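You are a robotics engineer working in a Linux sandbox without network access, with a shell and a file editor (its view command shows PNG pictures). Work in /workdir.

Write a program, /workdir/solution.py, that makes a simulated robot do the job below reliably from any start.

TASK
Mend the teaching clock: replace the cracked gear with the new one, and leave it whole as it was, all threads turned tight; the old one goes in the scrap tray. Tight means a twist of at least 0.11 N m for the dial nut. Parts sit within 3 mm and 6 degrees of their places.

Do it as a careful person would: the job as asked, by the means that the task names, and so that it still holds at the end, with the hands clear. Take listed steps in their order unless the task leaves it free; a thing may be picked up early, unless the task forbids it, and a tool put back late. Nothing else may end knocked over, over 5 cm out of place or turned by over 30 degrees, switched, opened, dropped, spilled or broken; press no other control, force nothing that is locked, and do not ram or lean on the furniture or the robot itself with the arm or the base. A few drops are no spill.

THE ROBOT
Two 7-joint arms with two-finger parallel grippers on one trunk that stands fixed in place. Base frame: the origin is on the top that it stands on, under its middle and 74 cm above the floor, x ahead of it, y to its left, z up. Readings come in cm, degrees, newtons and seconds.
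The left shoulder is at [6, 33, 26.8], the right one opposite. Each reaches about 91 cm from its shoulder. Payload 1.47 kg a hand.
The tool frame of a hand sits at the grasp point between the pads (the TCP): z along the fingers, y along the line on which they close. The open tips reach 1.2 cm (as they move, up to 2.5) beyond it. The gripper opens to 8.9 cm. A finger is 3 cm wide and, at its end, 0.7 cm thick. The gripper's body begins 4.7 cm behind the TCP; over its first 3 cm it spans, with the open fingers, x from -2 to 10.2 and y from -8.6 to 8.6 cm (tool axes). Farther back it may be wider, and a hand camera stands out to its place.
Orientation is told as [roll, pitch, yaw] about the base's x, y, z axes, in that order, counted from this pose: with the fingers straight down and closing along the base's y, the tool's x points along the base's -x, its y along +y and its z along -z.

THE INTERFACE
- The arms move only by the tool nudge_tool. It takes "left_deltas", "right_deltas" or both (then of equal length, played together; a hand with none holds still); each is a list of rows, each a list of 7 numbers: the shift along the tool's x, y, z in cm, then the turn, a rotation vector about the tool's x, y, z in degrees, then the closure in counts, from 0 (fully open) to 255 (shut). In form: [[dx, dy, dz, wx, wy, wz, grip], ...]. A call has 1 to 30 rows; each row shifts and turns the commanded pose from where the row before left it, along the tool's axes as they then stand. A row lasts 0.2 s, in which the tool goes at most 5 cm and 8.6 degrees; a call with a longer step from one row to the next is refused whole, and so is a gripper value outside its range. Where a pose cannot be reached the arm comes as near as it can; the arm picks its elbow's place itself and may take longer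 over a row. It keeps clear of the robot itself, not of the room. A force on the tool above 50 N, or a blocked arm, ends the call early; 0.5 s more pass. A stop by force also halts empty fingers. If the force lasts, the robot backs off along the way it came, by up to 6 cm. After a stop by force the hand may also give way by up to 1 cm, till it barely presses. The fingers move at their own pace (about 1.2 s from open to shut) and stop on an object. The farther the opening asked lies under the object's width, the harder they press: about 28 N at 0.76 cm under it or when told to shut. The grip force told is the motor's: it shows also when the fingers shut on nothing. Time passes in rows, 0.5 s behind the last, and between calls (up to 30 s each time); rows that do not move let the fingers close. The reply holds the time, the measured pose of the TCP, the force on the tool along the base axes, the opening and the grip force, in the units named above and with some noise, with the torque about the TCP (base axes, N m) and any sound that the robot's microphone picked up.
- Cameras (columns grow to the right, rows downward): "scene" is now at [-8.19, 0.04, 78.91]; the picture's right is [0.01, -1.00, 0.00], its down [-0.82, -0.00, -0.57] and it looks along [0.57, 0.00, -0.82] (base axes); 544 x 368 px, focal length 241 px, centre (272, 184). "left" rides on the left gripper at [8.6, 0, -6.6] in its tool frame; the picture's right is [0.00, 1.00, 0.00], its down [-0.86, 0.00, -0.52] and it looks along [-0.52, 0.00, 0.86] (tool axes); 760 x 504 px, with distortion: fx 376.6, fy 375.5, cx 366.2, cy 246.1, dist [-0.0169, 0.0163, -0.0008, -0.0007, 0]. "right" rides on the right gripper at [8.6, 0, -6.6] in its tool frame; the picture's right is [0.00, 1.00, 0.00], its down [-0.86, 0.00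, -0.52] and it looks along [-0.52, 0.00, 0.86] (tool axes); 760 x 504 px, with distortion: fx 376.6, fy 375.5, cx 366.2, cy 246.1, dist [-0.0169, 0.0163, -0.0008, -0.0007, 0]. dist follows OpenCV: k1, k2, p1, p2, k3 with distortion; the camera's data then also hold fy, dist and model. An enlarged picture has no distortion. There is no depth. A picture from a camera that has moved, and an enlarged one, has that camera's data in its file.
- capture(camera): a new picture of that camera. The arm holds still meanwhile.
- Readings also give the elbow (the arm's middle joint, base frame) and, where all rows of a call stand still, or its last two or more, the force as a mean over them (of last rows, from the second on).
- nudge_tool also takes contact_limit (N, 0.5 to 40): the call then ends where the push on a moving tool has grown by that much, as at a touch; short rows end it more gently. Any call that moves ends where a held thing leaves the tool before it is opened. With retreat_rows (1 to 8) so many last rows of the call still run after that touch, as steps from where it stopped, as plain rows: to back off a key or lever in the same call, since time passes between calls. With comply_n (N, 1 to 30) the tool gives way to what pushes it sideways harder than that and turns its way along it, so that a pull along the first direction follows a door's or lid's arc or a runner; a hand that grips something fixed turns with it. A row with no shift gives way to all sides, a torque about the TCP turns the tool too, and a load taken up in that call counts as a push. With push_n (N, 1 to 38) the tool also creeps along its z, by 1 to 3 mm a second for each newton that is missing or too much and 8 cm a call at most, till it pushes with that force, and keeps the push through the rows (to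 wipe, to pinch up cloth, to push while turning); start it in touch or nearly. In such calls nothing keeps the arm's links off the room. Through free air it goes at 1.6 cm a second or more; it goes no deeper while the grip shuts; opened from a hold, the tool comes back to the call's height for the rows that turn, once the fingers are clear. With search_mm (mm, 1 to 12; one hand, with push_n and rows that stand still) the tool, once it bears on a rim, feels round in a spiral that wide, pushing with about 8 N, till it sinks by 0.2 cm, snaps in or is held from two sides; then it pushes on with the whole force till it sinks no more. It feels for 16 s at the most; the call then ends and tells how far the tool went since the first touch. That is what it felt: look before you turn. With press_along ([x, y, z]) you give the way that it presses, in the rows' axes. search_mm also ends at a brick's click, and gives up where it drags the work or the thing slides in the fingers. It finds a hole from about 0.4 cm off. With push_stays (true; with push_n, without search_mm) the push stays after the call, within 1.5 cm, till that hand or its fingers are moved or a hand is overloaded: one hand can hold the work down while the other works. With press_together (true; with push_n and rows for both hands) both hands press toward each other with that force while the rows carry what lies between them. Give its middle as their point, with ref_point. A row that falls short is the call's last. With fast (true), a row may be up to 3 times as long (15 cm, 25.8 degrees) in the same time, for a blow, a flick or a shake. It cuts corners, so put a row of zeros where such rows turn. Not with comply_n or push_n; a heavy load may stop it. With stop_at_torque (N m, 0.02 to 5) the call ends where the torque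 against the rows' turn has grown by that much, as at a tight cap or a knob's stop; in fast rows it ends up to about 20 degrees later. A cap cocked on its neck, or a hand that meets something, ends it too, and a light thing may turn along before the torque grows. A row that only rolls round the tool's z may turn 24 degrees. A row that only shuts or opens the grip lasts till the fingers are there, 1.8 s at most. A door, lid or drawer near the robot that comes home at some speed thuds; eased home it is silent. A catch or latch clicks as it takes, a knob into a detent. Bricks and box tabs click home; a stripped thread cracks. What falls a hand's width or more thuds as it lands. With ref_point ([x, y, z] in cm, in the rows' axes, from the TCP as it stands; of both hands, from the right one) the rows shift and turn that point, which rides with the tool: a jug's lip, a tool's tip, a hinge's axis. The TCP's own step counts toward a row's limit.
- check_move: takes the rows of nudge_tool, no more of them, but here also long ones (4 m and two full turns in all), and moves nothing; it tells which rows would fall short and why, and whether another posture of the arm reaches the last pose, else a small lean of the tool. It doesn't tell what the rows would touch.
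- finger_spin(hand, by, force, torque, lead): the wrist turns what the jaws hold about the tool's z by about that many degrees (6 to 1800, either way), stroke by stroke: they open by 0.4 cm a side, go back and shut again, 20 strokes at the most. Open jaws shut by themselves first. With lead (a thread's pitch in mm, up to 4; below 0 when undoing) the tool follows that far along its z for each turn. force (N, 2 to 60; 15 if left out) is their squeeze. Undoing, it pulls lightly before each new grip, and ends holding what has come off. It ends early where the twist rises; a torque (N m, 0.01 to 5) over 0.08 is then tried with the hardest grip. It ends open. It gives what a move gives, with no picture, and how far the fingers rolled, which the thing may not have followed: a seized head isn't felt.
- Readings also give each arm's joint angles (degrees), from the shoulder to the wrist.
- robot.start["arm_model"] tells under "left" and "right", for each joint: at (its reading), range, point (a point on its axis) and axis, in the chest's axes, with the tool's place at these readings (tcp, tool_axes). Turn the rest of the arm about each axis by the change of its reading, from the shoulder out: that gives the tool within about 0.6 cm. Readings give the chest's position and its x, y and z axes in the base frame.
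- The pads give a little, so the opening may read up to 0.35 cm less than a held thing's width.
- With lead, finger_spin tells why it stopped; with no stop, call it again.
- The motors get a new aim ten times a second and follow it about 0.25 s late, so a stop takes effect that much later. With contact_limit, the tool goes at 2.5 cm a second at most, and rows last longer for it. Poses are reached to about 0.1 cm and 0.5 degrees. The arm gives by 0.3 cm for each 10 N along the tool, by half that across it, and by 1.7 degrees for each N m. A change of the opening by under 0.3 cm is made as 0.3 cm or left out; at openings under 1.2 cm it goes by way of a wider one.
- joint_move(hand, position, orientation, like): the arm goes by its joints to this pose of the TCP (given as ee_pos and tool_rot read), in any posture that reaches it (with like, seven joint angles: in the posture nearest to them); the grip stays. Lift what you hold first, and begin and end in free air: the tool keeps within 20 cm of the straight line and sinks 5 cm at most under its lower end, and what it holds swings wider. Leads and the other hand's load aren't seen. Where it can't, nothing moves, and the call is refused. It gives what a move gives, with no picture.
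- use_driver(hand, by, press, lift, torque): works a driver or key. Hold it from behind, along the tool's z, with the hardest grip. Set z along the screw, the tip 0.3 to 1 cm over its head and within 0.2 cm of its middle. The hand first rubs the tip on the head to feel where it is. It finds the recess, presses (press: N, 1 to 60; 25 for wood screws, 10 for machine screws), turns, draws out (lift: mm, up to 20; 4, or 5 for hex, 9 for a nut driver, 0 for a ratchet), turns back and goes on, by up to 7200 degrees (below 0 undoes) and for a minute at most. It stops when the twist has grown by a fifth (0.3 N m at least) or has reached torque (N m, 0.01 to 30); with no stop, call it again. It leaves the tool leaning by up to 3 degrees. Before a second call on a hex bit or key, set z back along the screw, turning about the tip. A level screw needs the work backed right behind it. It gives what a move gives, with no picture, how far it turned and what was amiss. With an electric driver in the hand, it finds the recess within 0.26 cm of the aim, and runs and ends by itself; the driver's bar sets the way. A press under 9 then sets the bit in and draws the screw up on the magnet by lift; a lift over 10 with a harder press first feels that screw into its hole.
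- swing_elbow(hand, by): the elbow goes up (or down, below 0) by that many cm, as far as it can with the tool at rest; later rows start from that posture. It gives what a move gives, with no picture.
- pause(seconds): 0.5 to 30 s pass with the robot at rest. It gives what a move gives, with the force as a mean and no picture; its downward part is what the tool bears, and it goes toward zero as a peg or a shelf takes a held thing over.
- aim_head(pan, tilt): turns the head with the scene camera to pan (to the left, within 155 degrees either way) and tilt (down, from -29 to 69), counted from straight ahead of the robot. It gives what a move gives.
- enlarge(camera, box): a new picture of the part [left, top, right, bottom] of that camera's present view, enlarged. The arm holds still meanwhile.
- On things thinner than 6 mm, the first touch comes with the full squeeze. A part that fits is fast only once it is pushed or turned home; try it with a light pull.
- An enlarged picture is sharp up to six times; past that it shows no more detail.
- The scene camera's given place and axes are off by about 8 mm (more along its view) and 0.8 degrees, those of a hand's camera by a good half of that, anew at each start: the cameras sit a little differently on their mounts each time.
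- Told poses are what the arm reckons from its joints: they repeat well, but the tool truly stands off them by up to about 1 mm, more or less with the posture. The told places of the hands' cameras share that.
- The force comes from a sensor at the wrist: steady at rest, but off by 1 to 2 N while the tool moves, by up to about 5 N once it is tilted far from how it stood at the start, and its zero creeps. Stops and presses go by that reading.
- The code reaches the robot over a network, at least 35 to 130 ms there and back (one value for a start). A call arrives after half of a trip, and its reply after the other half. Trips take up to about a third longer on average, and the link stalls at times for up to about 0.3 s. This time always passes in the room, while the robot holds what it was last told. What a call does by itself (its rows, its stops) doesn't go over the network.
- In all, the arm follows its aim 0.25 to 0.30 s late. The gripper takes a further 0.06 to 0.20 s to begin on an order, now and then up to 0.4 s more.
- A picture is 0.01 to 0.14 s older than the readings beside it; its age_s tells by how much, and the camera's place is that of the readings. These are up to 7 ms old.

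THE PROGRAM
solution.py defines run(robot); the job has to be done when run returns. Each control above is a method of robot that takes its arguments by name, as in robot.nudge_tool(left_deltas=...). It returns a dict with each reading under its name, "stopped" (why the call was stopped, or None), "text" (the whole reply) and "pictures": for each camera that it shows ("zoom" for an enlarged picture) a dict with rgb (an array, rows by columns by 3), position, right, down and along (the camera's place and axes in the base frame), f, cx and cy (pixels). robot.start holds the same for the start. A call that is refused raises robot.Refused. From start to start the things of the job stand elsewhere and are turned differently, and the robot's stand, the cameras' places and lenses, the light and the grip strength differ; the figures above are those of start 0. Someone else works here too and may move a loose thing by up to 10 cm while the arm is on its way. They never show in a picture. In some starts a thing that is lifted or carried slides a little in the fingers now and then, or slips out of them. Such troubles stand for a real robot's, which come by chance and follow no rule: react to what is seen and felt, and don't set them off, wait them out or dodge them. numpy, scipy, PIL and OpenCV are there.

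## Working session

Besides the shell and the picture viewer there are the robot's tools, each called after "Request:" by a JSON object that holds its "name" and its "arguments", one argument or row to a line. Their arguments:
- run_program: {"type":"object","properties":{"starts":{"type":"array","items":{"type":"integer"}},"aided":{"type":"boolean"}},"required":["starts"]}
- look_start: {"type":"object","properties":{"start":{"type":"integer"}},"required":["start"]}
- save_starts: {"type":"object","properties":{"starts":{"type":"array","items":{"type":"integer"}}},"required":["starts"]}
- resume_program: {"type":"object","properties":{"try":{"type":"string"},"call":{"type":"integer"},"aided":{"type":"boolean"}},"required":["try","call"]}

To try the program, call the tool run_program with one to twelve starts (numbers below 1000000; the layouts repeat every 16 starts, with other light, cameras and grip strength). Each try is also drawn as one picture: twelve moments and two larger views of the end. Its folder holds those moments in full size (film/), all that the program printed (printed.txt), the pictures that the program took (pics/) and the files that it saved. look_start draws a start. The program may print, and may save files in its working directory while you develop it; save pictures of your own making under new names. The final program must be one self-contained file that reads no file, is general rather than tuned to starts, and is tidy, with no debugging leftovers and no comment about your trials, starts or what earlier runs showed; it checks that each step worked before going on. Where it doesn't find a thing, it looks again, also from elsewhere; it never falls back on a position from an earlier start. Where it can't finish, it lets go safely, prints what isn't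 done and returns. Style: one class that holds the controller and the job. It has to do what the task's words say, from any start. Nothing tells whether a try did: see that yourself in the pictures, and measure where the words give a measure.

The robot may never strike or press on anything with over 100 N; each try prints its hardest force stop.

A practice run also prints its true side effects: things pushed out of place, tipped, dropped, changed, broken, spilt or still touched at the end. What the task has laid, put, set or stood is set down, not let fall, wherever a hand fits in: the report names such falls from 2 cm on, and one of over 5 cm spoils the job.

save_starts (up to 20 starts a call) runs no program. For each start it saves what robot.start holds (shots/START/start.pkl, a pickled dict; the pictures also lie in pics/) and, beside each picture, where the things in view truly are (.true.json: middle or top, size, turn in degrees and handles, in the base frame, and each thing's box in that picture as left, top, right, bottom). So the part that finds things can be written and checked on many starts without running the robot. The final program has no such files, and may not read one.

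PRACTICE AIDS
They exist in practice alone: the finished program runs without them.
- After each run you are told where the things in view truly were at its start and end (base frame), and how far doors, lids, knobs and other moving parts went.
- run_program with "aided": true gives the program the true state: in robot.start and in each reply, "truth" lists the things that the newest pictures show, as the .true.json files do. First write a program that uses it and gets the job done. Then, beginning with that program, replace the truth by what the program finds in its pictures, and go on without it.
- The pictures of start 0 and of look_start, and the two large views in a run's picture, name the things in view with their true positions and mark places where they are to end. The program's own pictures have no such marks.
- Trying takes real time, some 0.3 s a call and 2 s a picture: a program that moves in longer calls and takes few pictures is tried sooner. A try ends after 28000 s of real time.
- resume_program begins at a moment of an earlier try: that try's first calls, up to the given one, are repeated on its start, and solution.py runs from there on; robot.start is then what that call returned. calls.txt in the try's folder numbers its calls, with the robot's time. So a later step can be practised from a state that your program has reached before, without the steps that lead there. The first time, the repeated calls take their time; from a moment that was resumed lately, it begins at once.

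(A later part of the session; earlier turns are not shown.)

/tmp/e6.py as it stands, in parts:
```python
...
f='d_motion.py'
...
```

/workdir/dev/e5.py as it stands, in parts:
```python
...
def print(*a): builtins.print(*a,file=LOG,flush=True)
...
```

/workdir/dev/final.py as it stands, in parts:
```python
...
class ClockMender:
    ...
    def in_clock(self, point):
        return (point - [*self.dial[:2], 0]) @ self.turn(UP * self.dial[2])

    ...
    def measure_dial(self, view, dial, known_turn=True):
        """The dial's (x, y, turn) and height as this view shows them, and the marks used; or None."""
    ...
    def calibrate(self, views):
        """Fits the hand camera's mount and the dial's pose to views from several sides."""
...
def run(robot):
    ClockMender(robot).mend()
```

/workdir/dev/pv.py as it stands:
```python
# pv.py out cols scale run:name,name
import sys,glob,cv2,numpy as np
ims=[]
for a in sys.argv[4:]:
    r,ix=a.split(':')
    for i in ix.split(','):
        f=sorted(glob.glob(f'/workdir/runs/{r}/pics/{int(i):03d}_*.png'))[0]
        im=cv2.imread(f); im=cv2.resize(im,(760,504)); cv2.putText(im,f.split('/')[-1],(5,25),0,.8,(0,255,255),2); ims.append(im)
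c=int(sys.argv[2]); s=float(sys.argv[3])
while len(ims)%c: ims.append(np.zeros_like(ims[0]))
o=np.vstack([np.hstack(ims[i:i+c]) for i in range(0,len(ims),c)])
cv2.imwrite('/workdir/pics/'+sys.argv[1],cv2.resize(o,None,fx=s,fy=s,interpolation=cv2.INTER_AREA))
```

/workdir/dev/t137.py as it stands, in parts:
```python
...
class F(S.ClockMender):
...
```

Request:
{"name": "run_program", "arguments": {
  "starts": [236,237,238,239,240,241,243,244,248,249,251,252]
}}

```text
start 236: the program ran to its end; ended at 560 s after 325 calls; force stops 0; side effects: none; picture: runs/048_start236/film.png
truly, at the start (base frame, cm): teaching clock dial middle [36.9, 2.8, 4.5], turned 135.0 degrees; new gear middle [28.9, 20.9, 1.9], turned 135.0 degrees; hour hand middle [35.9, 3.8, 4.9], turned 135.0 degrees; minute hand middle [34.0, 0.0, 6.3], turned -135.0 degrees; dial nut middle [36.9, 2.8, 7.8], turned 135.0 degrees; cracked gear middle [39.9, 5.8, 3.9], turned 135.0 degrees; scrap tray top [48.1, -19.9, 1.2], turned 135.0 degrees; scrap tray middle [48.1, -19.9, 1.9], turned 135.0 degrees; leaflet middle [21.6, -24.4, 13.3], turned 136.0 degrees; clock lesson board middle [36.9, 2.8, 0.9], turned 135.0 degrees
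truly, at the end (base frame, cm): teaching clock dial middle [36.5, 2.9, 4.5], turned 137.0 degrees; new gear middle [39.4, 6.0, 3.9], turned 134.0 degrees; hour hand middle [35.5, 3.9, 4.9], turned 136.0 degrees; minute hand middle [33.8, 0.0, 6.3], turned -133.0 degrees; dial nut middle [36.5, 2.9, 7.8], turned 175.0 degrees; cracked gear middle [47.8, -19.5, 2.3], turned 135.0 degrees; scrap tray top [48.1, -19.9, 1.2], turned 135.0 degrees; clock lesson board middle [36.9, 2.8, 0.9], turned 135.0 degrees; leaflet middle [21.6, -24.4, 13.3], turned 136.0 degrees; scrap tray middle [48.1, -19.9, 1.9], turned 135.0 degrees
The clock is mended; the nut took 0.18 N m.

start 237: the program ran to its end; ended at 586 s after 431 calls; force stops 0; side effects: none; picture: runs/048_start237/film.png
truly, at the start (base frame, cm): teaching clock dial middle [57.3, -20.7, 4.5], turned 8.0 degrees; new gear middle [76.6, -25.2, 1.9], turned 8.0 degrees; hour hand middle [58.8, -20.5, 4.9], turned 8.0 degrees; minute hand middle [56.8, -16.7, 6.3], turned 98.0 degrees; dial nut middle [57.3, -20.7, 7.8], turned 8.0 degrees; cracked gear middle [57.9, -24.9, 3.9], turned 8.0 degrees; scrap tray top [32.5, -15.9, 1.2], turned 8.0 degrees; leaflet middle [33.2, 14.6, 13.3], turned -14.0 degrees; clock lesson board middle [57.3, -20.7, 0.9], turned 8.0 degrees; scrap tray middle [32.5, -15.9, 1.9], turned 8.0 degrees
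truly, at the end (base frame, cm): teaching clock dial middle [57.3, -20.8, 4.5], turned 7.0 degrees; new gear middle [57.8, -25.0, 3.9], turned 9.0 degrees; hour hand middle [58.7, -20.6, 4.9], turned 7.0 degrees; minute hand middle [56.6, -16.8, 6.3], turned 99.0 degrees; dial nut middle [57.3, -20.8, 7.8], turned -116.0 degrees; cracked gear middle [32.5, -15.6, 2.3], turned 9.0 degrees; scrap tray top [32.5, -15.9, 1.2], turned 8.0 degrees; clock lesson board middle [57.3, -20.7, 0.9], turned 8.0 degrees; scrap tray middle [32.5, -15.9, 1.9], turned 8.0 degrees; leaflet middle [33.2, 14.6, 13.3], turned -14.0 degrees
The clock is mended; the nut took 0.18 N m.

start 238: the program ran to its end; ended at 479 s after 318 calls; force stops 0; side effects: none; picture: runs/048_start238/film.png
truly, at the start (base frame, cm): teaching clock dial middle [55.1, 5.6, 4.5], turned 50.0 degrees; new gear middle [72.5, 15.2, 1.9], turned 50.0 degrees; hour hand middle [56.1, 6.7, 4.9], turned 50.0 degrees; minute hand middle [52.0, 8.2, 6.3], turned 140.0 degrees; dial nut middle [55.1, 5.6, 7.8], turned 50.0 degrees; cracked gear middle [58.3, 2.9, 3.9], turned 50.0 degrees; scrap tray top [33.5, -7.5, 1.2], turned 50.0 degrees; leaflet middle [21.6, 20.9, 13.3], turned 54.0 degrees; clock lesson board middle [55.1, 5.6, 0.9], turned 50.0 degrees; scrap tray middle [33.5, -7.5, 1.9], turned 50.0 degrees
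truly, at the end (base frame, cm): teaching clock dial middle [55.1, 5.6, 4.5], turned 50.0 degrees; new gear middle [58.4, 2.9, 3.9], turned 42.0 degrees; hour hand middle [56.1, 6.7, 4.9], turned 50.0 degrees; minute hand middle [52.1, 8.3, 6.3], turned 138.0 degrees; dial nut middle [55.1, 5.6, 7.8], turned 27.0 degrees; cracked gear middle [33.5, -7.3, 2.3], turned 50.0 degrees; scrap tray top [33.5, -7.5, 1.2], turned 50.0 degrees; clock lesson board middle [55.2, 5.6, 0.9], turned 50.0 degrees; scrap tray middle [33.5, -7.5, 1.9], turned 50.0 degrees; leaflet middle [21.6, 20.9, 13.3], turned 54.0 degrees
The clock is mended; the nut took 0.19 N m.

start 239: the program ran to its end; ended at 483 s after 310 calls; force stops 0; side effects: none; picture: runs/048_start239/film.png
truly, at the start (base frame, cm): teaching clock dial middle [55.6, 6.0, 4.5], turned 48.0 degrees; new gear middle [73.1, 15.2, 1.9], turned 48.0 degrees; hour hand middle [56.5, 7.1, 4.9], turned 48.0 degrees; minute hand middle [52.5, 8.7, 6.3], turned 138.0 degrees; dial nut middle [55.6, 6.0, 7.8], turned 48.0 degrees; cracked gear middle [58.7, 3.3, 3.9], turned 48.0 degrees; scrap tray top [33.6, -6.6, 1.2], turned 48.0 degrees; leaflet middle [20.6, 24.7, 13.3], turned 46.0 degrees; clock lesson board middle [55.6, 6.0, 0.9], turned 48.0 degrees
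truly, at the end (base frame, cm): teaching clock dial middle [55.6, 6.1, 4.5], turned 48.0 degrees; new gear middle [58.8, 3.3, 3.9], turned 49.0 degrees; hour hand middle [56.6, 7.1, 4.9], turned 47.0 degrees; minute hand middle [52.5, 8.7, 6.3], turned 140.0 degrees; dial nut middle [55.6, 6.1, 7.8], turned -11.0 degrees; cracked gear middle [33.4, -6.7, 2.3], turned 49.0 degrees; scrap tray top [33.7, -6.5, 1.2], turned 48.0 degrees; clock lesson board middle [55.6, 6.1, 0.9], turned 48.0 degrees; scrap tray middle [33.7, -6.5, 1.9], turned 48.0 degrees; leaflet middle [20.6, 24.7, 13.3], turned 46.0 degrees
The clock is mended; the nut took 0.18 N m.

start 240: the program ran to its end; ended at 442 s after 295 calls; force stops 0; side effects: none; picture: runs/048_start240/film.png
truly, at the start (base frame, cm): teaching clock dial middle [46.6, -6.0, 4.5], turned 41.0 degrees; new gear middle [65.2, 0.8, 1.9], turned 41.0 degrees; hour hand middle [47.7, -5.1, 4.9], turned 41.0 degrees; minute hand middle [43.9, -2.9, 6.3], turned 131.0 degrees; dial nut middle [46.6, -6.0, 7.8], turned 41.0 degrees; cracked gear middle [49.3, -9.2, 3.9], turned 41.0 degrees; scrap tray top [23.2, -15.6, 1.2], turned 41.0 degrees; leaflet middle [21.6, 22.1, 13.3], turned 51.0 degrees; clock lesson board middle [46.6, -6.0, 0.9], turned 41.0 degrees; scrap tray middle [23.2, -15.6, 1.9], turned 41.0 degrees
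truly, at the end (base frame, cm): teaching clock dial middle [46.6, -6.0, 4.5], turned 41.0 degrees; new gear middle [49.3, -9.2, 3.9], turned 41.0 degrees; hour hand middle [47.7, -5.1, 4.9], turned 41.0 degrees; minute hand middle [44.0, -2.9, 6.3], turned 129.0 degrees; dial nut middle [46.6, -6.0, 7.8], turned 9.0 degrees; cracked gear middle [23.3, -15.5, 2.3], turned 41.0 degrees; scrap tray top [23.2, -15.6, 1.2], turned 41.0 degrees; clock lesson board middle [46.6, -6.0, 0.9], turned 41.0 degrees; scrap tray middle [23.2, -15.6, 1.9], turned 41.0 degrees; leaflet middle [21.6, 22.1, 13.3], turned 51.0 degrees
The clock is mended; the nut took 0.18 N m.

start 241: the program ran to its end; ended at 557 s after 369 calls; force stops 0; side effects: none; picture: runs/048_start241/film.png
truly, at the start (base frame, cm): teaching clock dial middle [49.4, -5.8, 4.5], turned 91.0 degrees; new gear middle [56.0, 12.9, 1.9], turned 91.0 degrees; hour hand middle [49.3, -4.3, 4.9], turned 91.0 degrees; minute hand middle [45.3, -5.8, 6.3], turned -179.0 degrees; dial nut middle [49.4, -5.8, 7.8], turned 91.0 degrees; cracked gear middle [53.6, -5.7, 3.9], turned 91.0 degrees; scrap tray top [41.8, -29.9, 1.2], turned 91.0 degrees; leaflet middle [20.8, 0.8, 13.3], turned 91.0 degrees; scrap tray middle [41.8, -29.9, 1.9], turned 91.0 degrees; clock lesson board middle [49.4, -5.8, 0.9], turned 91.0 degrees
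truly, at the end (base frame, cm): teaching clock dial middle [49.3, -5.9, 4.5], turned 91.0 degrees; new gear middle [53.5, -5.8, 3.9], turned 91.0 degrees; hour hand middle [49.3, -4.4, 4.9], turned 92.0 degrees; minute hand middle [45.3, -5.9, 6.3], turned -179.0 degrees; dial nut middle [49.3, -5.9, 7.8], turned -92.0 degrees; cracked gear middle [41.6, -30.1, 2.3], turned 91.0 degrees; scrap tray top [41.8, -29.9, 1.2], turned 91.0 degrees; clock lesson board middle [49.4, -5.8, 0.9], turned 91.0 degrees; leaflet middle [20.8, 0.8, 13.3], turned 91.0 degrees; scrap tray middle [41.8, -29.9, 1.9], turned 91.0 degrees
The clock is mended; the nut took 0.18 N m.

start 243: the program ran to its end; ended at 428 s after 288 calls; force stops 0; side effects: none; picture: runs/048_start243/film.png
truly, at the start (base frame, cm): teaching clock dial middle [40.2, 2.2, 4.5], turned 137.0 degrees; new gear middle [31.4, 20.0, 1.9], turned 137.0 degrees; hour hand middle [39.1, 3.2, 4.9], turned 137.0 degrees; minute hand middle [37.4, -0.8, 6.3], turned -133.0 degrees; dial nut middle [40.2, 2.2, 7.8], turned 137.0 degrees; cracked gear middle [43.1, 5.3, 3.9], turned 137.0 degrees; scrap tray top [52.3, -20.0, 1.2], turned 137.0 degrees; clock lesson board middle [40.2, 2.2, 0.9], turned 137.0 degrees; scrap tray middle [52.3, -20.0, 1.9], turned 137.0 degrees
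truly, at the end (base frame, cm): teaching clock dial middle [40.2, 2.2, 4.5], turned 137.0 degrees; new gear middle [43.0, 5.2, 3.9], turned 137.0 degrees; hour hand middle [39.1, 3.2, 4.9], turned 137.0 degrees; minute hand middle [37.4, -0.8, 6.3], turned -133.0 degrees; dial nut middle [40.2, 2.2, 7.8], turned 98.0 degrees; cracked gear middle [52.1, -20.2, 2.3], turned 138.0 degrees; scrap tray top [52.3, -20.0, 1.2], turned 137.0 degrees; clock lesson board middle [40.2, 2.2, 0.9], turned 137.0 degrees; scrap tray middle [52.3, -20.0, 1.9], turned 137.0 degrees
The clock is mended; the nut took 0.19 N m.

start 244: the program ran to its end; ended at 456 s after 285 calls; force stops 0; side effects: none; picture: runs/048_start244/film.png
truly, at the start (base frame, cm): teaching clock dial middle [51.9, -20.4, 4.5], turned 4.0 degrees; new gear middle [70.8, -26.1, 1.9], turned 4.0 degrees; hour hand middle [53.3, -20.3, 4.9], turned 4.0 degrees; minute hand middle [51.6, -16.3, 6.3], turned 94.0 degrees; dial nut middle [51.9, -20.4, 7.8], turned 4.0 degrees; cracked gear middle [52.2, -24.6, 3.9], turned 4.0 degrees; scrap tray top [27.4, -14.0, 1.2], turned 4.0 degrees; leaflet middle [37.6, 9.7, 13.3], turned -3.0 degrees; clock lesson board middle [51.9, -20.4, 0.9], turned 4.0 degrees; scrap tray middle [27.4, -14.0, 1.9], turned 4.0 degrees
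truly, at the end (base frame, cm): teaching clock dial middle [51.8, -20.3, 4.5], turned 4.0 degrees; new gear middle [52.1, -24.5, 3.9], turned 6.0 degrees; hour hand middle [53.2, -20.2, 4.9], turned 4.0 degrees; minute hand middle [51.6, -16.3, 6.3], turned 92.0 degrees; dial nut middle [51.8, -20.3, 7.8], turned -110.0 degrees; cracked gear middle [27.6, -14.2, 2.3], turned 5.0 degrees; scrap tray top [27.4, -14.0, 1.2], turned 4.0 degrees; clock lesson board middle [51.9, -20.4, 0.9], turned 4.0 degrees; scrap tray middle [27.4, -14.0, 1.9], turned 4.0 degrees; leaflet middle [37.6, 9.7, 13.3], turned -3.0 degrees
The clock is mended; the nut took 0.18 N m.

start 248: the program ran to its end; ended at 461 s after 300 calls; force stops 0; side effects: none; picture: runs/048_start248/film.png
truly, at the start (base frame, cm): teaching clock dial middle [44.9, 2.2, 4.5], turned 49.0 degrees; new gear middle [62.2, 11.7, 1.9], turned 49.0 degrees; hour hand middle [45.8, 3.3, 4.9], turned 49.0 degrees; minute hand middle [41.8, 4.8, 6.3], turned 139.0 degrees; dial nut middle [44.9, 2.2, 7.8], turned 49.0 degrees; cracked gear middle [48.1, -0.6, 3.9], turned 49.0 degrees; scrap tray top [23.2, -10.9, 1.2], turned 49.0 degrees; leaflet middle [28.5, 30.5, 13.3], turned 46.0 degrees; clock lesson board middle [44.9, 2.2, 0.9], turned 49.0 degrees
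truly, at the end (base frame, cm): teaching clock dial middle [44.9, 2.1, 4.5], turned 49.0 degrees; new gear middle [48.1, -0.6, 3.9], turned 49.0 degrees; hour hand middle [45.9, 3.2, 4.9], turned 49.0 degrees; minute hand middle [41.9, 4.8, 6.3], turned 139.0 degrees; dial nut middle [44.9, 2.1, 7.8], turned 16.0 degrees; cracked gear middle [23.0, -10.9, 2.3], turned 50.0 degrees; scrap tray top [23.2, -10.9, 1.2], turned 49.0 degrees; clock lesson board middle [44.9, 2.2, 0.9], turned 49.0 degrees; scrap tray middle [23.2, -10.9, 1.9], turned 49.0 degrees; leaflet middle [28.5, 30.5, 13.3], turned 46.0 degrees
The clock is mended; the nut took 0.19 N m.

start 249: the program ran to its end; ended at 581 s after 367 calls; force stops 0; side effects: none; picture: runs/048_start249/film.png
truly, at the start (base frame, cm): teaching clock dial middle [54.3, 2.6, 4.5], turned 46.0 degrees; hour hand middle [55.8, 2.5, 4.9], turned -6.0 degrees; minute hand middle [57.5, 5.1, 6.3], turned 38.0 degrees; dial nut middle [54.3, 2.6, 7.8], turned 46.0 degrees; cracked gear middle [57.3, -0.3, 3.9], turned 46.0 degrees; scrap tray top [31.8, -9.0, 1.2], turned 46.0 degrees; scrap tray middle [31.8, -9.0, 1.9], turned 46.0 degrees; clock lesson board middle [54.3, 2.6, 0.9], turned 46.0 degrees
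truly, at the end (base frame, cm): teaching clock dial middle [54.2, 2.8, 4.5], turned 46.0 degrees; new gear middle [57.2, -0.2, 3.9], turned 45.0 degrees; hour hand middle [55.2, 3.7, 4.9], turned 46.0 degrees; minute hand middle [51.3, 5.6, 6.3], turned 135.0 degrees; dial nut middle [54.2, 2.8, 7.8], turned -19.0 degrees; leaflet middle [76.0, 14.5, 10.1], turned -175.0 degrees; clock lesson board middle [54.3, 2.7, 0.9], turned 46.0 degrees; scrap tray middle [31.8, -8.9, 1.9], turned 46.0 degrees
The clock is mended; the nut took 0.18 N m.

start 251: the program ran to its end; ended at 563 s after 354 calls; force stops 0; side effects: none; picture: runs/048_start251/film.png
truly, at the start (base frame, cm): teaching clock dial middle [46.0, -5.5, 4.5], turned 40.0 degrees; scrap tray top [22.4, -14.8, 1.2], turned 40.0 degrees; leaflet middle [43.8, -10.8, 10.0], turned 45.0 degrees; scrap tray middle [22.4, -14.8, 1.9], turned 40.0 degrees; clock lesson board middle [45.9, -5.5, 0.9], turned 40.0 degrees
truly, at the end (base frame, cm): teaching clock dial middle [46.0, -5.6, 4.5], turned 40.0 degrees; new gear middle [48.7, -8.8, 3.9], turned 38.0 degrees; hour hand middle [47.1, -4.7, 4.9], turned 38.0 degrees; minute hand middle [43.3, -2.5, 6.3], turned 130.0 degrees; dial nut middle [46.0, -5.6, 7.8], turned 21.0 degrees; cracked gear middle [22.6, -14.4, 2.3], turned 43.0 degrees; scrap tray top [22.4, -14.8, 1.2], turned 40.0 degrees; leaflet middle [43.3, -10.6, 10.2], turned 47.0 degrees; scrap tray middle [22.4, -14.8, 1.9], turned 40.0 degrees; clock lesson board middle [45.9, -5.5, 0.9], turned 40.0 degrees
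The clock is mended; the nut took 0.19 N m.

start 252: the program ran to its end; ended at 427 s after 292 calls; force stops 0; side effects: none; picture: runs/048_start252/film.png
truly, at the start (base frame, cm): teaching clock dial middle [36.9, 2.8, 4.5], turned 135.0 degrees; new gear middle [28.9, 20.9, 1.9], turned 135.0 degrees; hour hand middle [35.9, 3.8, 4.9], turned 135.0 degrees; minute hand middle [34.0, -0.1, 6.3], turned -135.0 degrees; dial nut middle [36.9, 2.8, 7.8], turned 135.0 degrees; cracked gear middle [39.9, 5.8, 3.9], turned 135.0 degrees; scrap tray top [48.1, -19.9, 1.2], turned 135.0 degrees; leaflet middle [21.6, -24.4, 13.3], turned 136.0 degrees; scrap tray middle [48.1, -19.9, 1.9], turned 135.0 degrees; clock lesson board middle [36.9, 2.8, 0.9], turned 135.0 degrees
truly, at the end (base frame, cm): teaching clock dial middle [36.9, 2.8, 4.5], turned 135.0 degrees; new gear middle [39.9, 5.7, 3.9], turned 135.0 degrees; hour hand middle [35.9, 3.8, 4.9], turned 136.0 degrees; minute hand middle [34.0, -0.1, 6.3], turned -135.0 degrees; dial nut middle [36.9, 2.8, 7.8], turned 175.0 degrees; cracked gear middle [48.0, -19.9, 2.3], turned 134.0 degrees; scrap tray top [48.1, -19.9, 1.2], turned 135.0 degrees; clock lesson board middle [36.9, 2.8, 0.9], turned 135.0 degrees; leaflet middle [21.6, -24.4, 13.3], turned 136.0 degrees; scrap tray middle [48.1, -19.9, 1.9], turned 135.0 degrees
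The clock is mended; the nut took 0.18 N m.
```

```bash
cd /workdir; export OMP_NUM_THREADS=1; cat > dev/dialtrack.py <<'E'
# the dial's pose in each hand picture of a final-build try
from t137 import *
import os
def track(run):
    m=F(run); files=sorted(glob.glob(f'/workdir/runs/{run}/pics/*.png'))
    names=[os.path.basename(f)[:-4].split('_') for f in files]
    hands=[(int(i),k) for i,k in names if k in('left','right') and int(i)>0]
    m.hand=max(('left','right'),key=lambda h:sum(k==h for _,k in hands))
    idx=[i for i,k in hands if k==m.hand]
    for s in range(len(idx)-4):
        if m.calibrate([m.v(i,4) for i in idx[s:s+4]]): break
    d0=m.dial.copy(); print(run,m.hand,np.round(d0,2))
    for i in idx[s:]:
        v=m.v(i,3.5); f=m.measure_dial(v,m.dial)
        if f and len(f[2][0])>24:
            m.dial=f[0]; print(f'  {i}: d={np.round(m.dial-d0,2)} n={len(f[2][0])} tool={np.round(m.in_clock(m._t[0]),1)}')
    return m,idx
if __name__=='__main__':
    for r in sys.argv[1:]: track(r)
E
cd dev; python dialtrack.py 048_start236 048_start249; ls ../runs/048_start249/pics | grep png | tr '\n' ' '
```

```text
048_start236 left [ 37.04   3.02 134.48]
  8: d=[0.02 0.01 0.  ] n=60 tool=[ 4.3 -9.7 42. ]
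  10: d=[-0.01  0.01 -0.02] n=60 tool=[ 4.  -0.6 42. ]
  12: d=[-0.   -0.01 -0.01] n=60 tool=[ 3.6  8.4 42. ]
  15: d=[-0.01 -0.01  0.02] n=59 tool=[-0.6 -0.9 35. ]
  17: d=[-0.36 -0.25 -0.02] n=55 tool=[ 9.5 -3.2 23.1]
  20: d=[ 0.07 -0.03  0.02] n=50 tool=[-10.4  -2.7  23. ]
  22: d=[-0.03 -0.47 -0.  ] n=41 tool=[-0.1 -1.2 16. ]
  25: d=[-0.03 -0.49 -0.01] n=42 tool=[ 0.2 -0.1 13.3]
  111: d=[ 0.16 -0.33 -0.02] n=42 tool=[ 0.2  0.2 11.6]
  119: d=[ 0.17 -0.36  0.18] n=25 tool=[-15.5  -5.2  13.2]
  133: d=[0.02 0.02 0.01] n=41 tool=[-0.2  0.2 10. ]
  154: d=[-0.13  0.04 -0.02] n=46 tool=[-0.4 -4.1  8.9]
  183: d=[-0.25 -0.06 -0.02] n=45 tool=[-0.4 -4.4 13.1]
  186: d=[-0.25 -0.04 -0.02] n=42 tool=[-0.3 -4.2  8. ]
  190: d=[-0.27 -0.03 -0.03] n=42 tool=[-0.2 -4.3  8. ]
  217: d=[-0.69  0.08 -0.03] n=28 tool=[ 11.3 -10.9  13.2]
  236: d=[-0.68  0.03  1.77] n=45 tool=[-0.9 -4.5 13.2]
  240: d=[-0.67  0.05  1.82] n=41 tool=[-0.3 -4.2  8. ]
  246: d=[-0.69  0.06  1.81] n=46 tool=[-0.2 -4.2  9.1]
  257: d=[-0.39  0.1   1.9 ] n=38 tool=[-0.3  0.2 13.3]
  260: d=[-0.39  0.1   1.9 ] n=36 tool=[-0.1  0.2 12. ]
  265: d=[-0.38  0.1   1.87] n=41 tool=[-0.1  0.3 10. ]
  277: d=[-0.27 -0.24  1.87] n=39 tool=[ 0.1 -0.  13.2]
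  280: d=[-0.23 -0.22  1.87] n=39 tool=[ 0.2  0.1 11.4]
  287: d=[-0.25 -0.22  1.87] n=40 tool=[ 0.2  0.  11.6]
  299: d=[-0.69 -0.27  1.85] n=38 tool=[-0.2 -0.2 13.2]
  303: d=[-0.71 -0.26  1.84] n=39 tool=[-0.2 -0.1 11.3]
  369: d=[-0.57  0.13  1.83] n=41 tool=[-0.3  0.1 12.8]
048_start249 left [54.38  2.92 45.67]
  8: d=[0.05 0.02 0.01] n=44 tool=[ 5.6 13.9 42. ]
  10: d=[ 0.04 -0.01  0.03] n=46 tool=[-3.1 12.1 42.1]
  12: d=[-0.02 -0.02 -0.02] n=47 tool=[-12.   10.1  42. ]
  37: d=[-0.06  0.03 -0.02] n=53 tool=[-0.6 -0.4 35.1]
  40: d=[-0.48 -0.36  0.04] n=55 tool=[10.1 -2.2 23. ]
  42: d=[ 0.05 -0.06  0.04] n=55 tool=[-10.6  -2.5  23. ]
  45: d=[-0.1  -0.52  0.12] n=44 tool=[-0.1  0.1 16. ]
  47: d=[-0.11 -0.54  0.05] n=44 tool=[ 0.1  0.4 13.3]
  115: d=[-0.46 -0.3   0.05] n=25 tool=[16.3  1.7 13.3]
  128: d=[ 0.02  0.01 -0.01] n=40 tool=[-0.4 -0.  11.6]
  133: d=[ 0.03 -0.44  0.11] n=42 tool=[ 0.6  0.3 11.6]
  141: d=[ 0.01 -0.02 -0.08] n=35 tool=[-16.4  -2.   13.1]
  154: d=[-0.41 -0.02  0.05] n=41 tool=[-0.  -0.4  9.9]
  158: d=[-0.16  0.09  0.01] n=40 tool=[-0.3 -0.1  9.9]
  166: d=[-0.37  0.04  0.05] n=35 tool=[14.   7.9 13.2]
  174: d=[-0.36  0.04 -0.03] n=28 tool=[13.7  7.9  6.9]
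  179: d=[-0.2   0.1  -0.01] n=47 tool=[-0.1 -4.5  8.9]
  207: d=[-0.06  0.1   0.05] n=43 tool=[-0.7 -3.6 13.4]
  211: d=[-0.06  0.13  0.08] n=36 tool=[-0.5 -3.7  8.5]
  223: d=[-0.04  0.09  0.07] n=38 tool=[-1.  -3.   9.4]
  227: d=[-0.35  0.04 -0.01] n=28 tool=[13.9  8.1  7. ]
  231: d=[-0.06  0.02  0.02] n=60 tool=[15.3  5.3 21.9]
  233: d=[-0.07  0.11  0.09] n=33 tool=[16.9  5.9 15.1]
  236: d=[-0.51 -0.24 -0.05] n=42 tool=[17.4  5.9 15. ]
  251: d=[ 0.06 -0.46  0.03] n=38 tool=[-0.   0.3 13.1]
  254: d=[ 0.01 -0.43  0.01] n=36 tool=[-0.   0.2 11.9]
  265: d=[ 0.06 -0.42  0.01] n=40 tool=[-0.1  0.4 10. ]
  277: d=[0.07 0.04 0.1 ] n=38 tool=[-0.4 -0.  13.3]
  281: d=[0.03 0.04 0.02] n=39 tool=[-0.4 -0.1 11.4]
  285: d=[ 0.04  0.02 -0.  ] n=39 tool=[-0.3 -0.1 11.4]
  292: d=[ 0.03  0.   -0.01] n=41 tool=[-0.4 -0.  11.4]
  304: d=[-0.51 -0.42  0.03] n=37 tool=[ 0.4 -0.1 13.2]
  308: d=[-0.5  -0.34  0.12] n=40 tool=[ 0.3 -0.3 11.5]
  379: d=[-0.35  0.19  0.11] n=42 tool=[-0.1 -0.3 12.8]
000_left.png 000_right.png 000_scene.png 001_zoom.png 008_left.png 010_left.png 012_left.png 037_left.png 040_left.png 042_left.png 045_left.png 047_left.png 115_left.png 116_zoom.png 124_left.png 128_left.png 133_left.png 141_left.png 142_zoom.png 149_left.png 154_left.png 158_left.png 166_left.png 167_zoom.png 174_left.png 179_left.png 187_left.png 188_zoom.png 195_left.png 200_left.png 207_left.png 208_zoom.png 211_left.png 212_zoom.png 223_left.png 227_left.png 231_left.png 233_left.png 234_zoom.png 236_left.png 237_zoom.png 239_left.png 240_zoom.png 244_left.png 251_left.png 252_zoom.png 254_left.png 255_zoom.png 265_left.png 269_left.png 277_left.png 278_zoom.png 281_left.png 282_zoom.png 285_left.png 286_zoom.png 292_left.png 297_left.png 304_left.png 305_zoom.png 308_left.png 309_zoom.png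 379_left.png 
```

View /workdir/runs/048_start249/film.png

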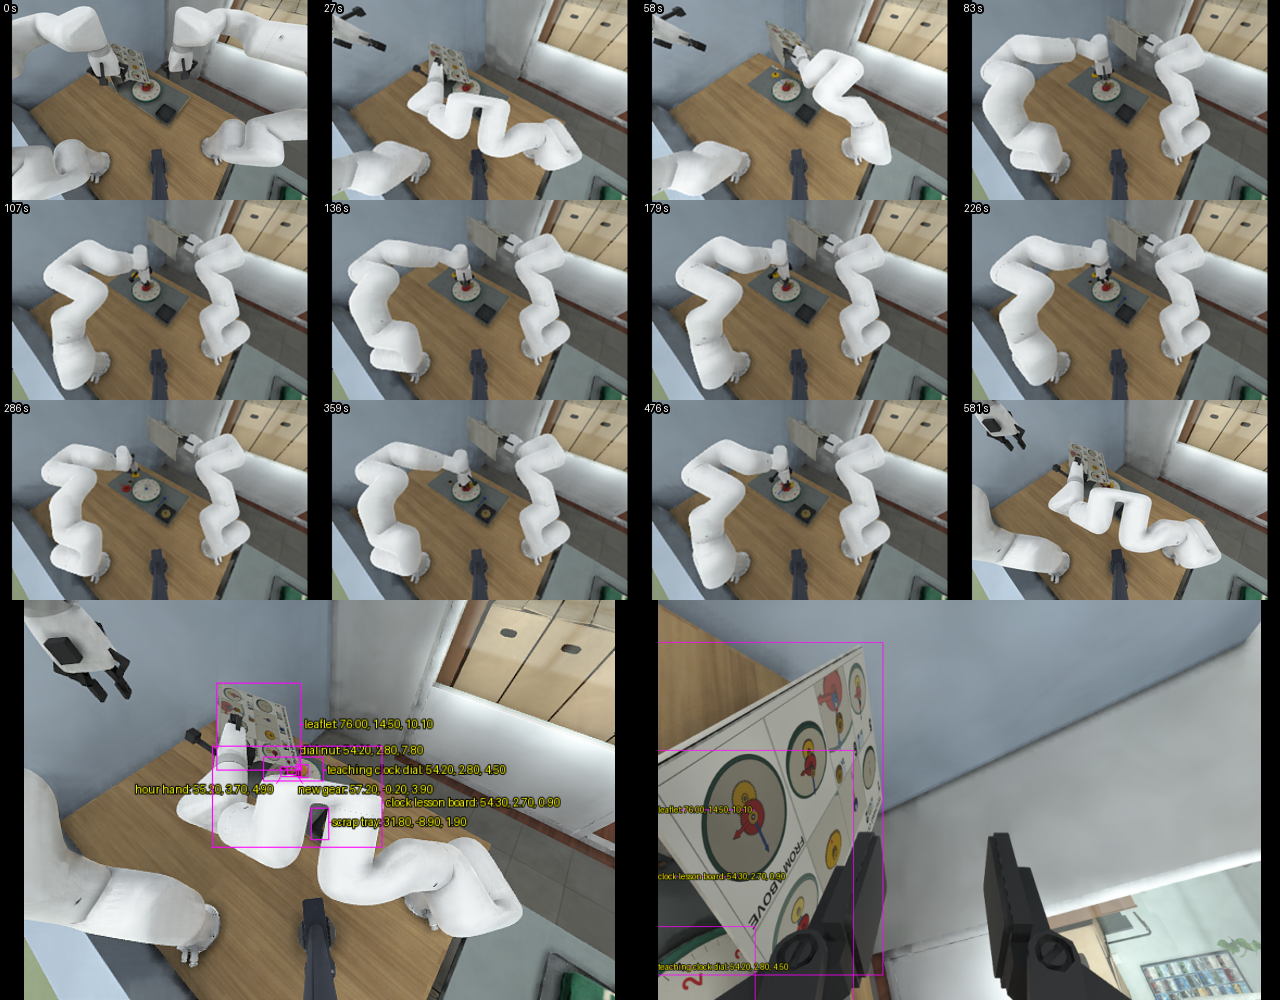

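View /workdir/runs/048_start236/film.png

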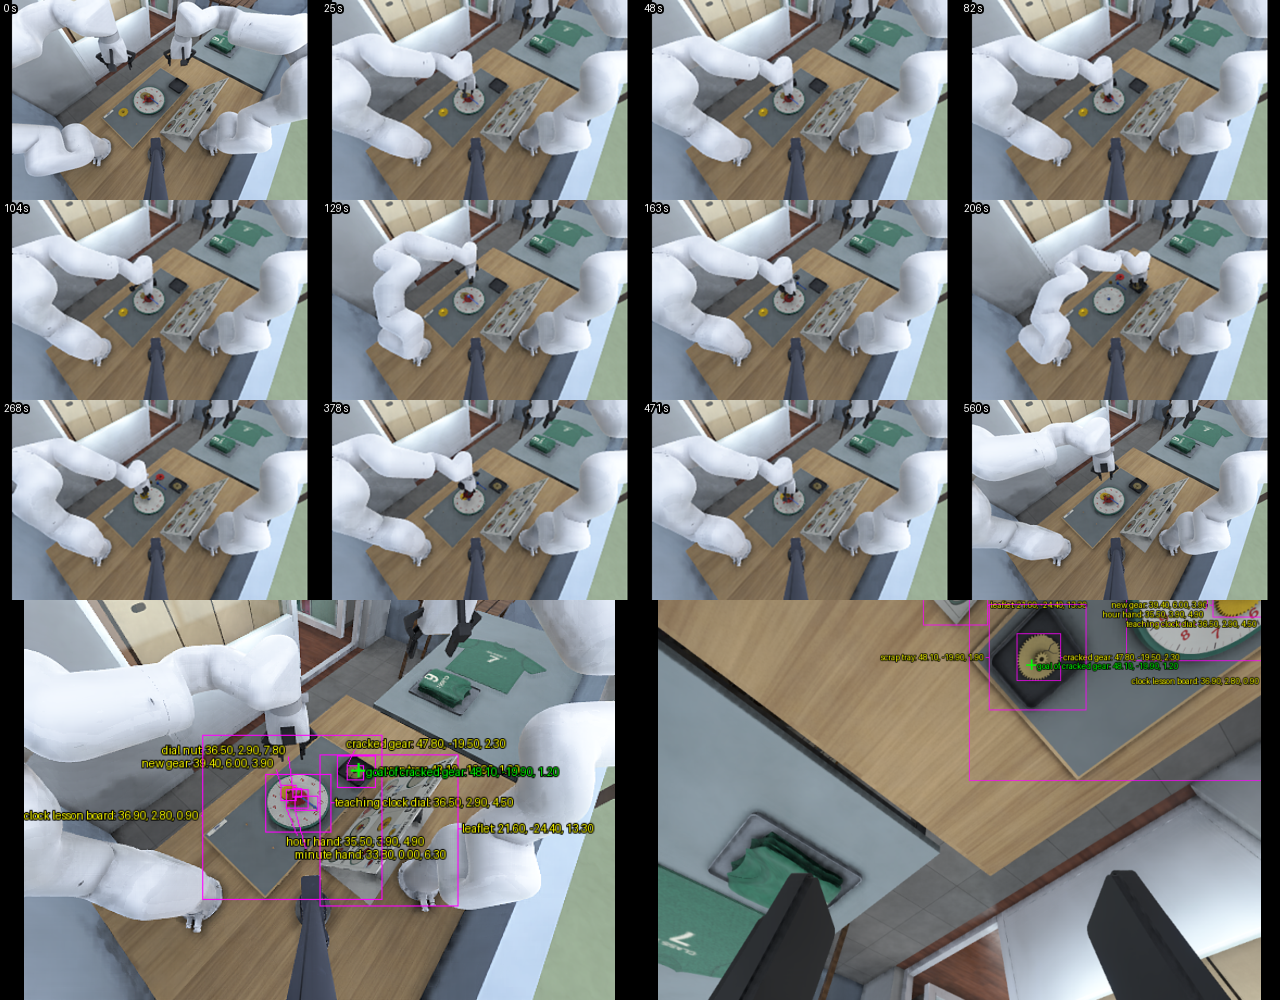

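```bash
cd /workdir; ls runs/048_start236/pics | grep png | tr '\n' ' '; echo; awk 'NR>=150 && NR<=225{printf "%s:%s%s ",$1,$2,($4=="nudge_tool"?"":"("$4")")}' runs/048_start236/calls.txt; python - <<'E'
import glob,os,subprocess
ix=[int(os.path.basename(f)[:3]) for f in sorted(glob.glob('/workdir/runs/048_start236/pics/*_left.png'))]
ix=[i for i in ix if 175<=i<=250]
print(ix)
subprocess.run(['python','dev/pv.py','c.png','4','0.5','048_start236:'+','.join(map(str,ix))])
E
```

```text
000_left.png 000_right.png 000_scene.png 001_zoom.png 008_left.png 010_left.png 012_left.png 015_left.png 017_left.png 020_left.png 022_left.png 025_left.png 096_left.png 097_zoom.png 106_left.png 111_left.png 119_left.png 120_zoom.png 128_left.png 133_left.png 141_left.png 142_zoom.png 149_left.png 154_left.png 162_left.png 163_zoom.png 171_left.png 175_left.png 183_left.png 184_zoom.png 186_left.png 187_zoom.png 190_left.png 191_zoom.png 217_left.png 218_zoom.png 225_left.png 230_left.png 236_left.png 237_zoom.png 240_left.png 241_zoom.png 246_left.png 250_left.png 257_left.png 258_zoom.png 260_left.png 261_zoom.png 265_left.png 269_left.png 277_left.png 278_zoom.png 280_left.png 281_zoom.png 287_left.png 292_left.png 299_left.png 300_zoom.png 303_left.png 304_zoom.png 369_left.png 
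150:222.3 151:224.3 152:224.4(capture) 153:224.5(enlarge) 154:225.7 155:225.7(capture) 156:225.8(enlarge) 157:227.6 158:228.5 159:228.5(capture) 160:228.6(enlarge) 161:229.6 162:230.4 163:231.2 164:232.1 165:234.4 166:250.3 167:251.5 168:259.2 169:260.3 170:267.8 171:268.9 172:286.1 173:287.1 174:304.2 175:305.2 176:322.7 177:327.1 178:328.0 179:329.6 180:329.6(capture) 181:329.7(enlarge) 182:330.7 183:331.7 184:333.7 185:336.0 186:337.2 187:338.2 188:338.3(capture) 189:339.9 190:340.7 191:343.9 192:344.0(capture) 193:346.1 194:347.6 195:349.0 196:350.2 197:351.8 198:351.9(capture) 199:352.0(enlarge) 200:353.0 201:354.0 202:354.1(capture) 203:354.3(enlarge) 204:358.0 205:359.2 206:360.3 207:360.3(capture) 208:361.6 209:365.0 210:368.2 211:368.3(capture) 212:370.4 213:372.7 214:374.1 215:375.5 216:377.9 217:377.9(capture) 218:378.0(enlarge) 219:379.1 220:379.1(capture) 221:379.2(enlarge) 222:386.2 223:387.4 224:388.4 225:388.5(capture) [175, 183, 186, 190, 217, 225, 230, 236, 240, 246, 250]
```

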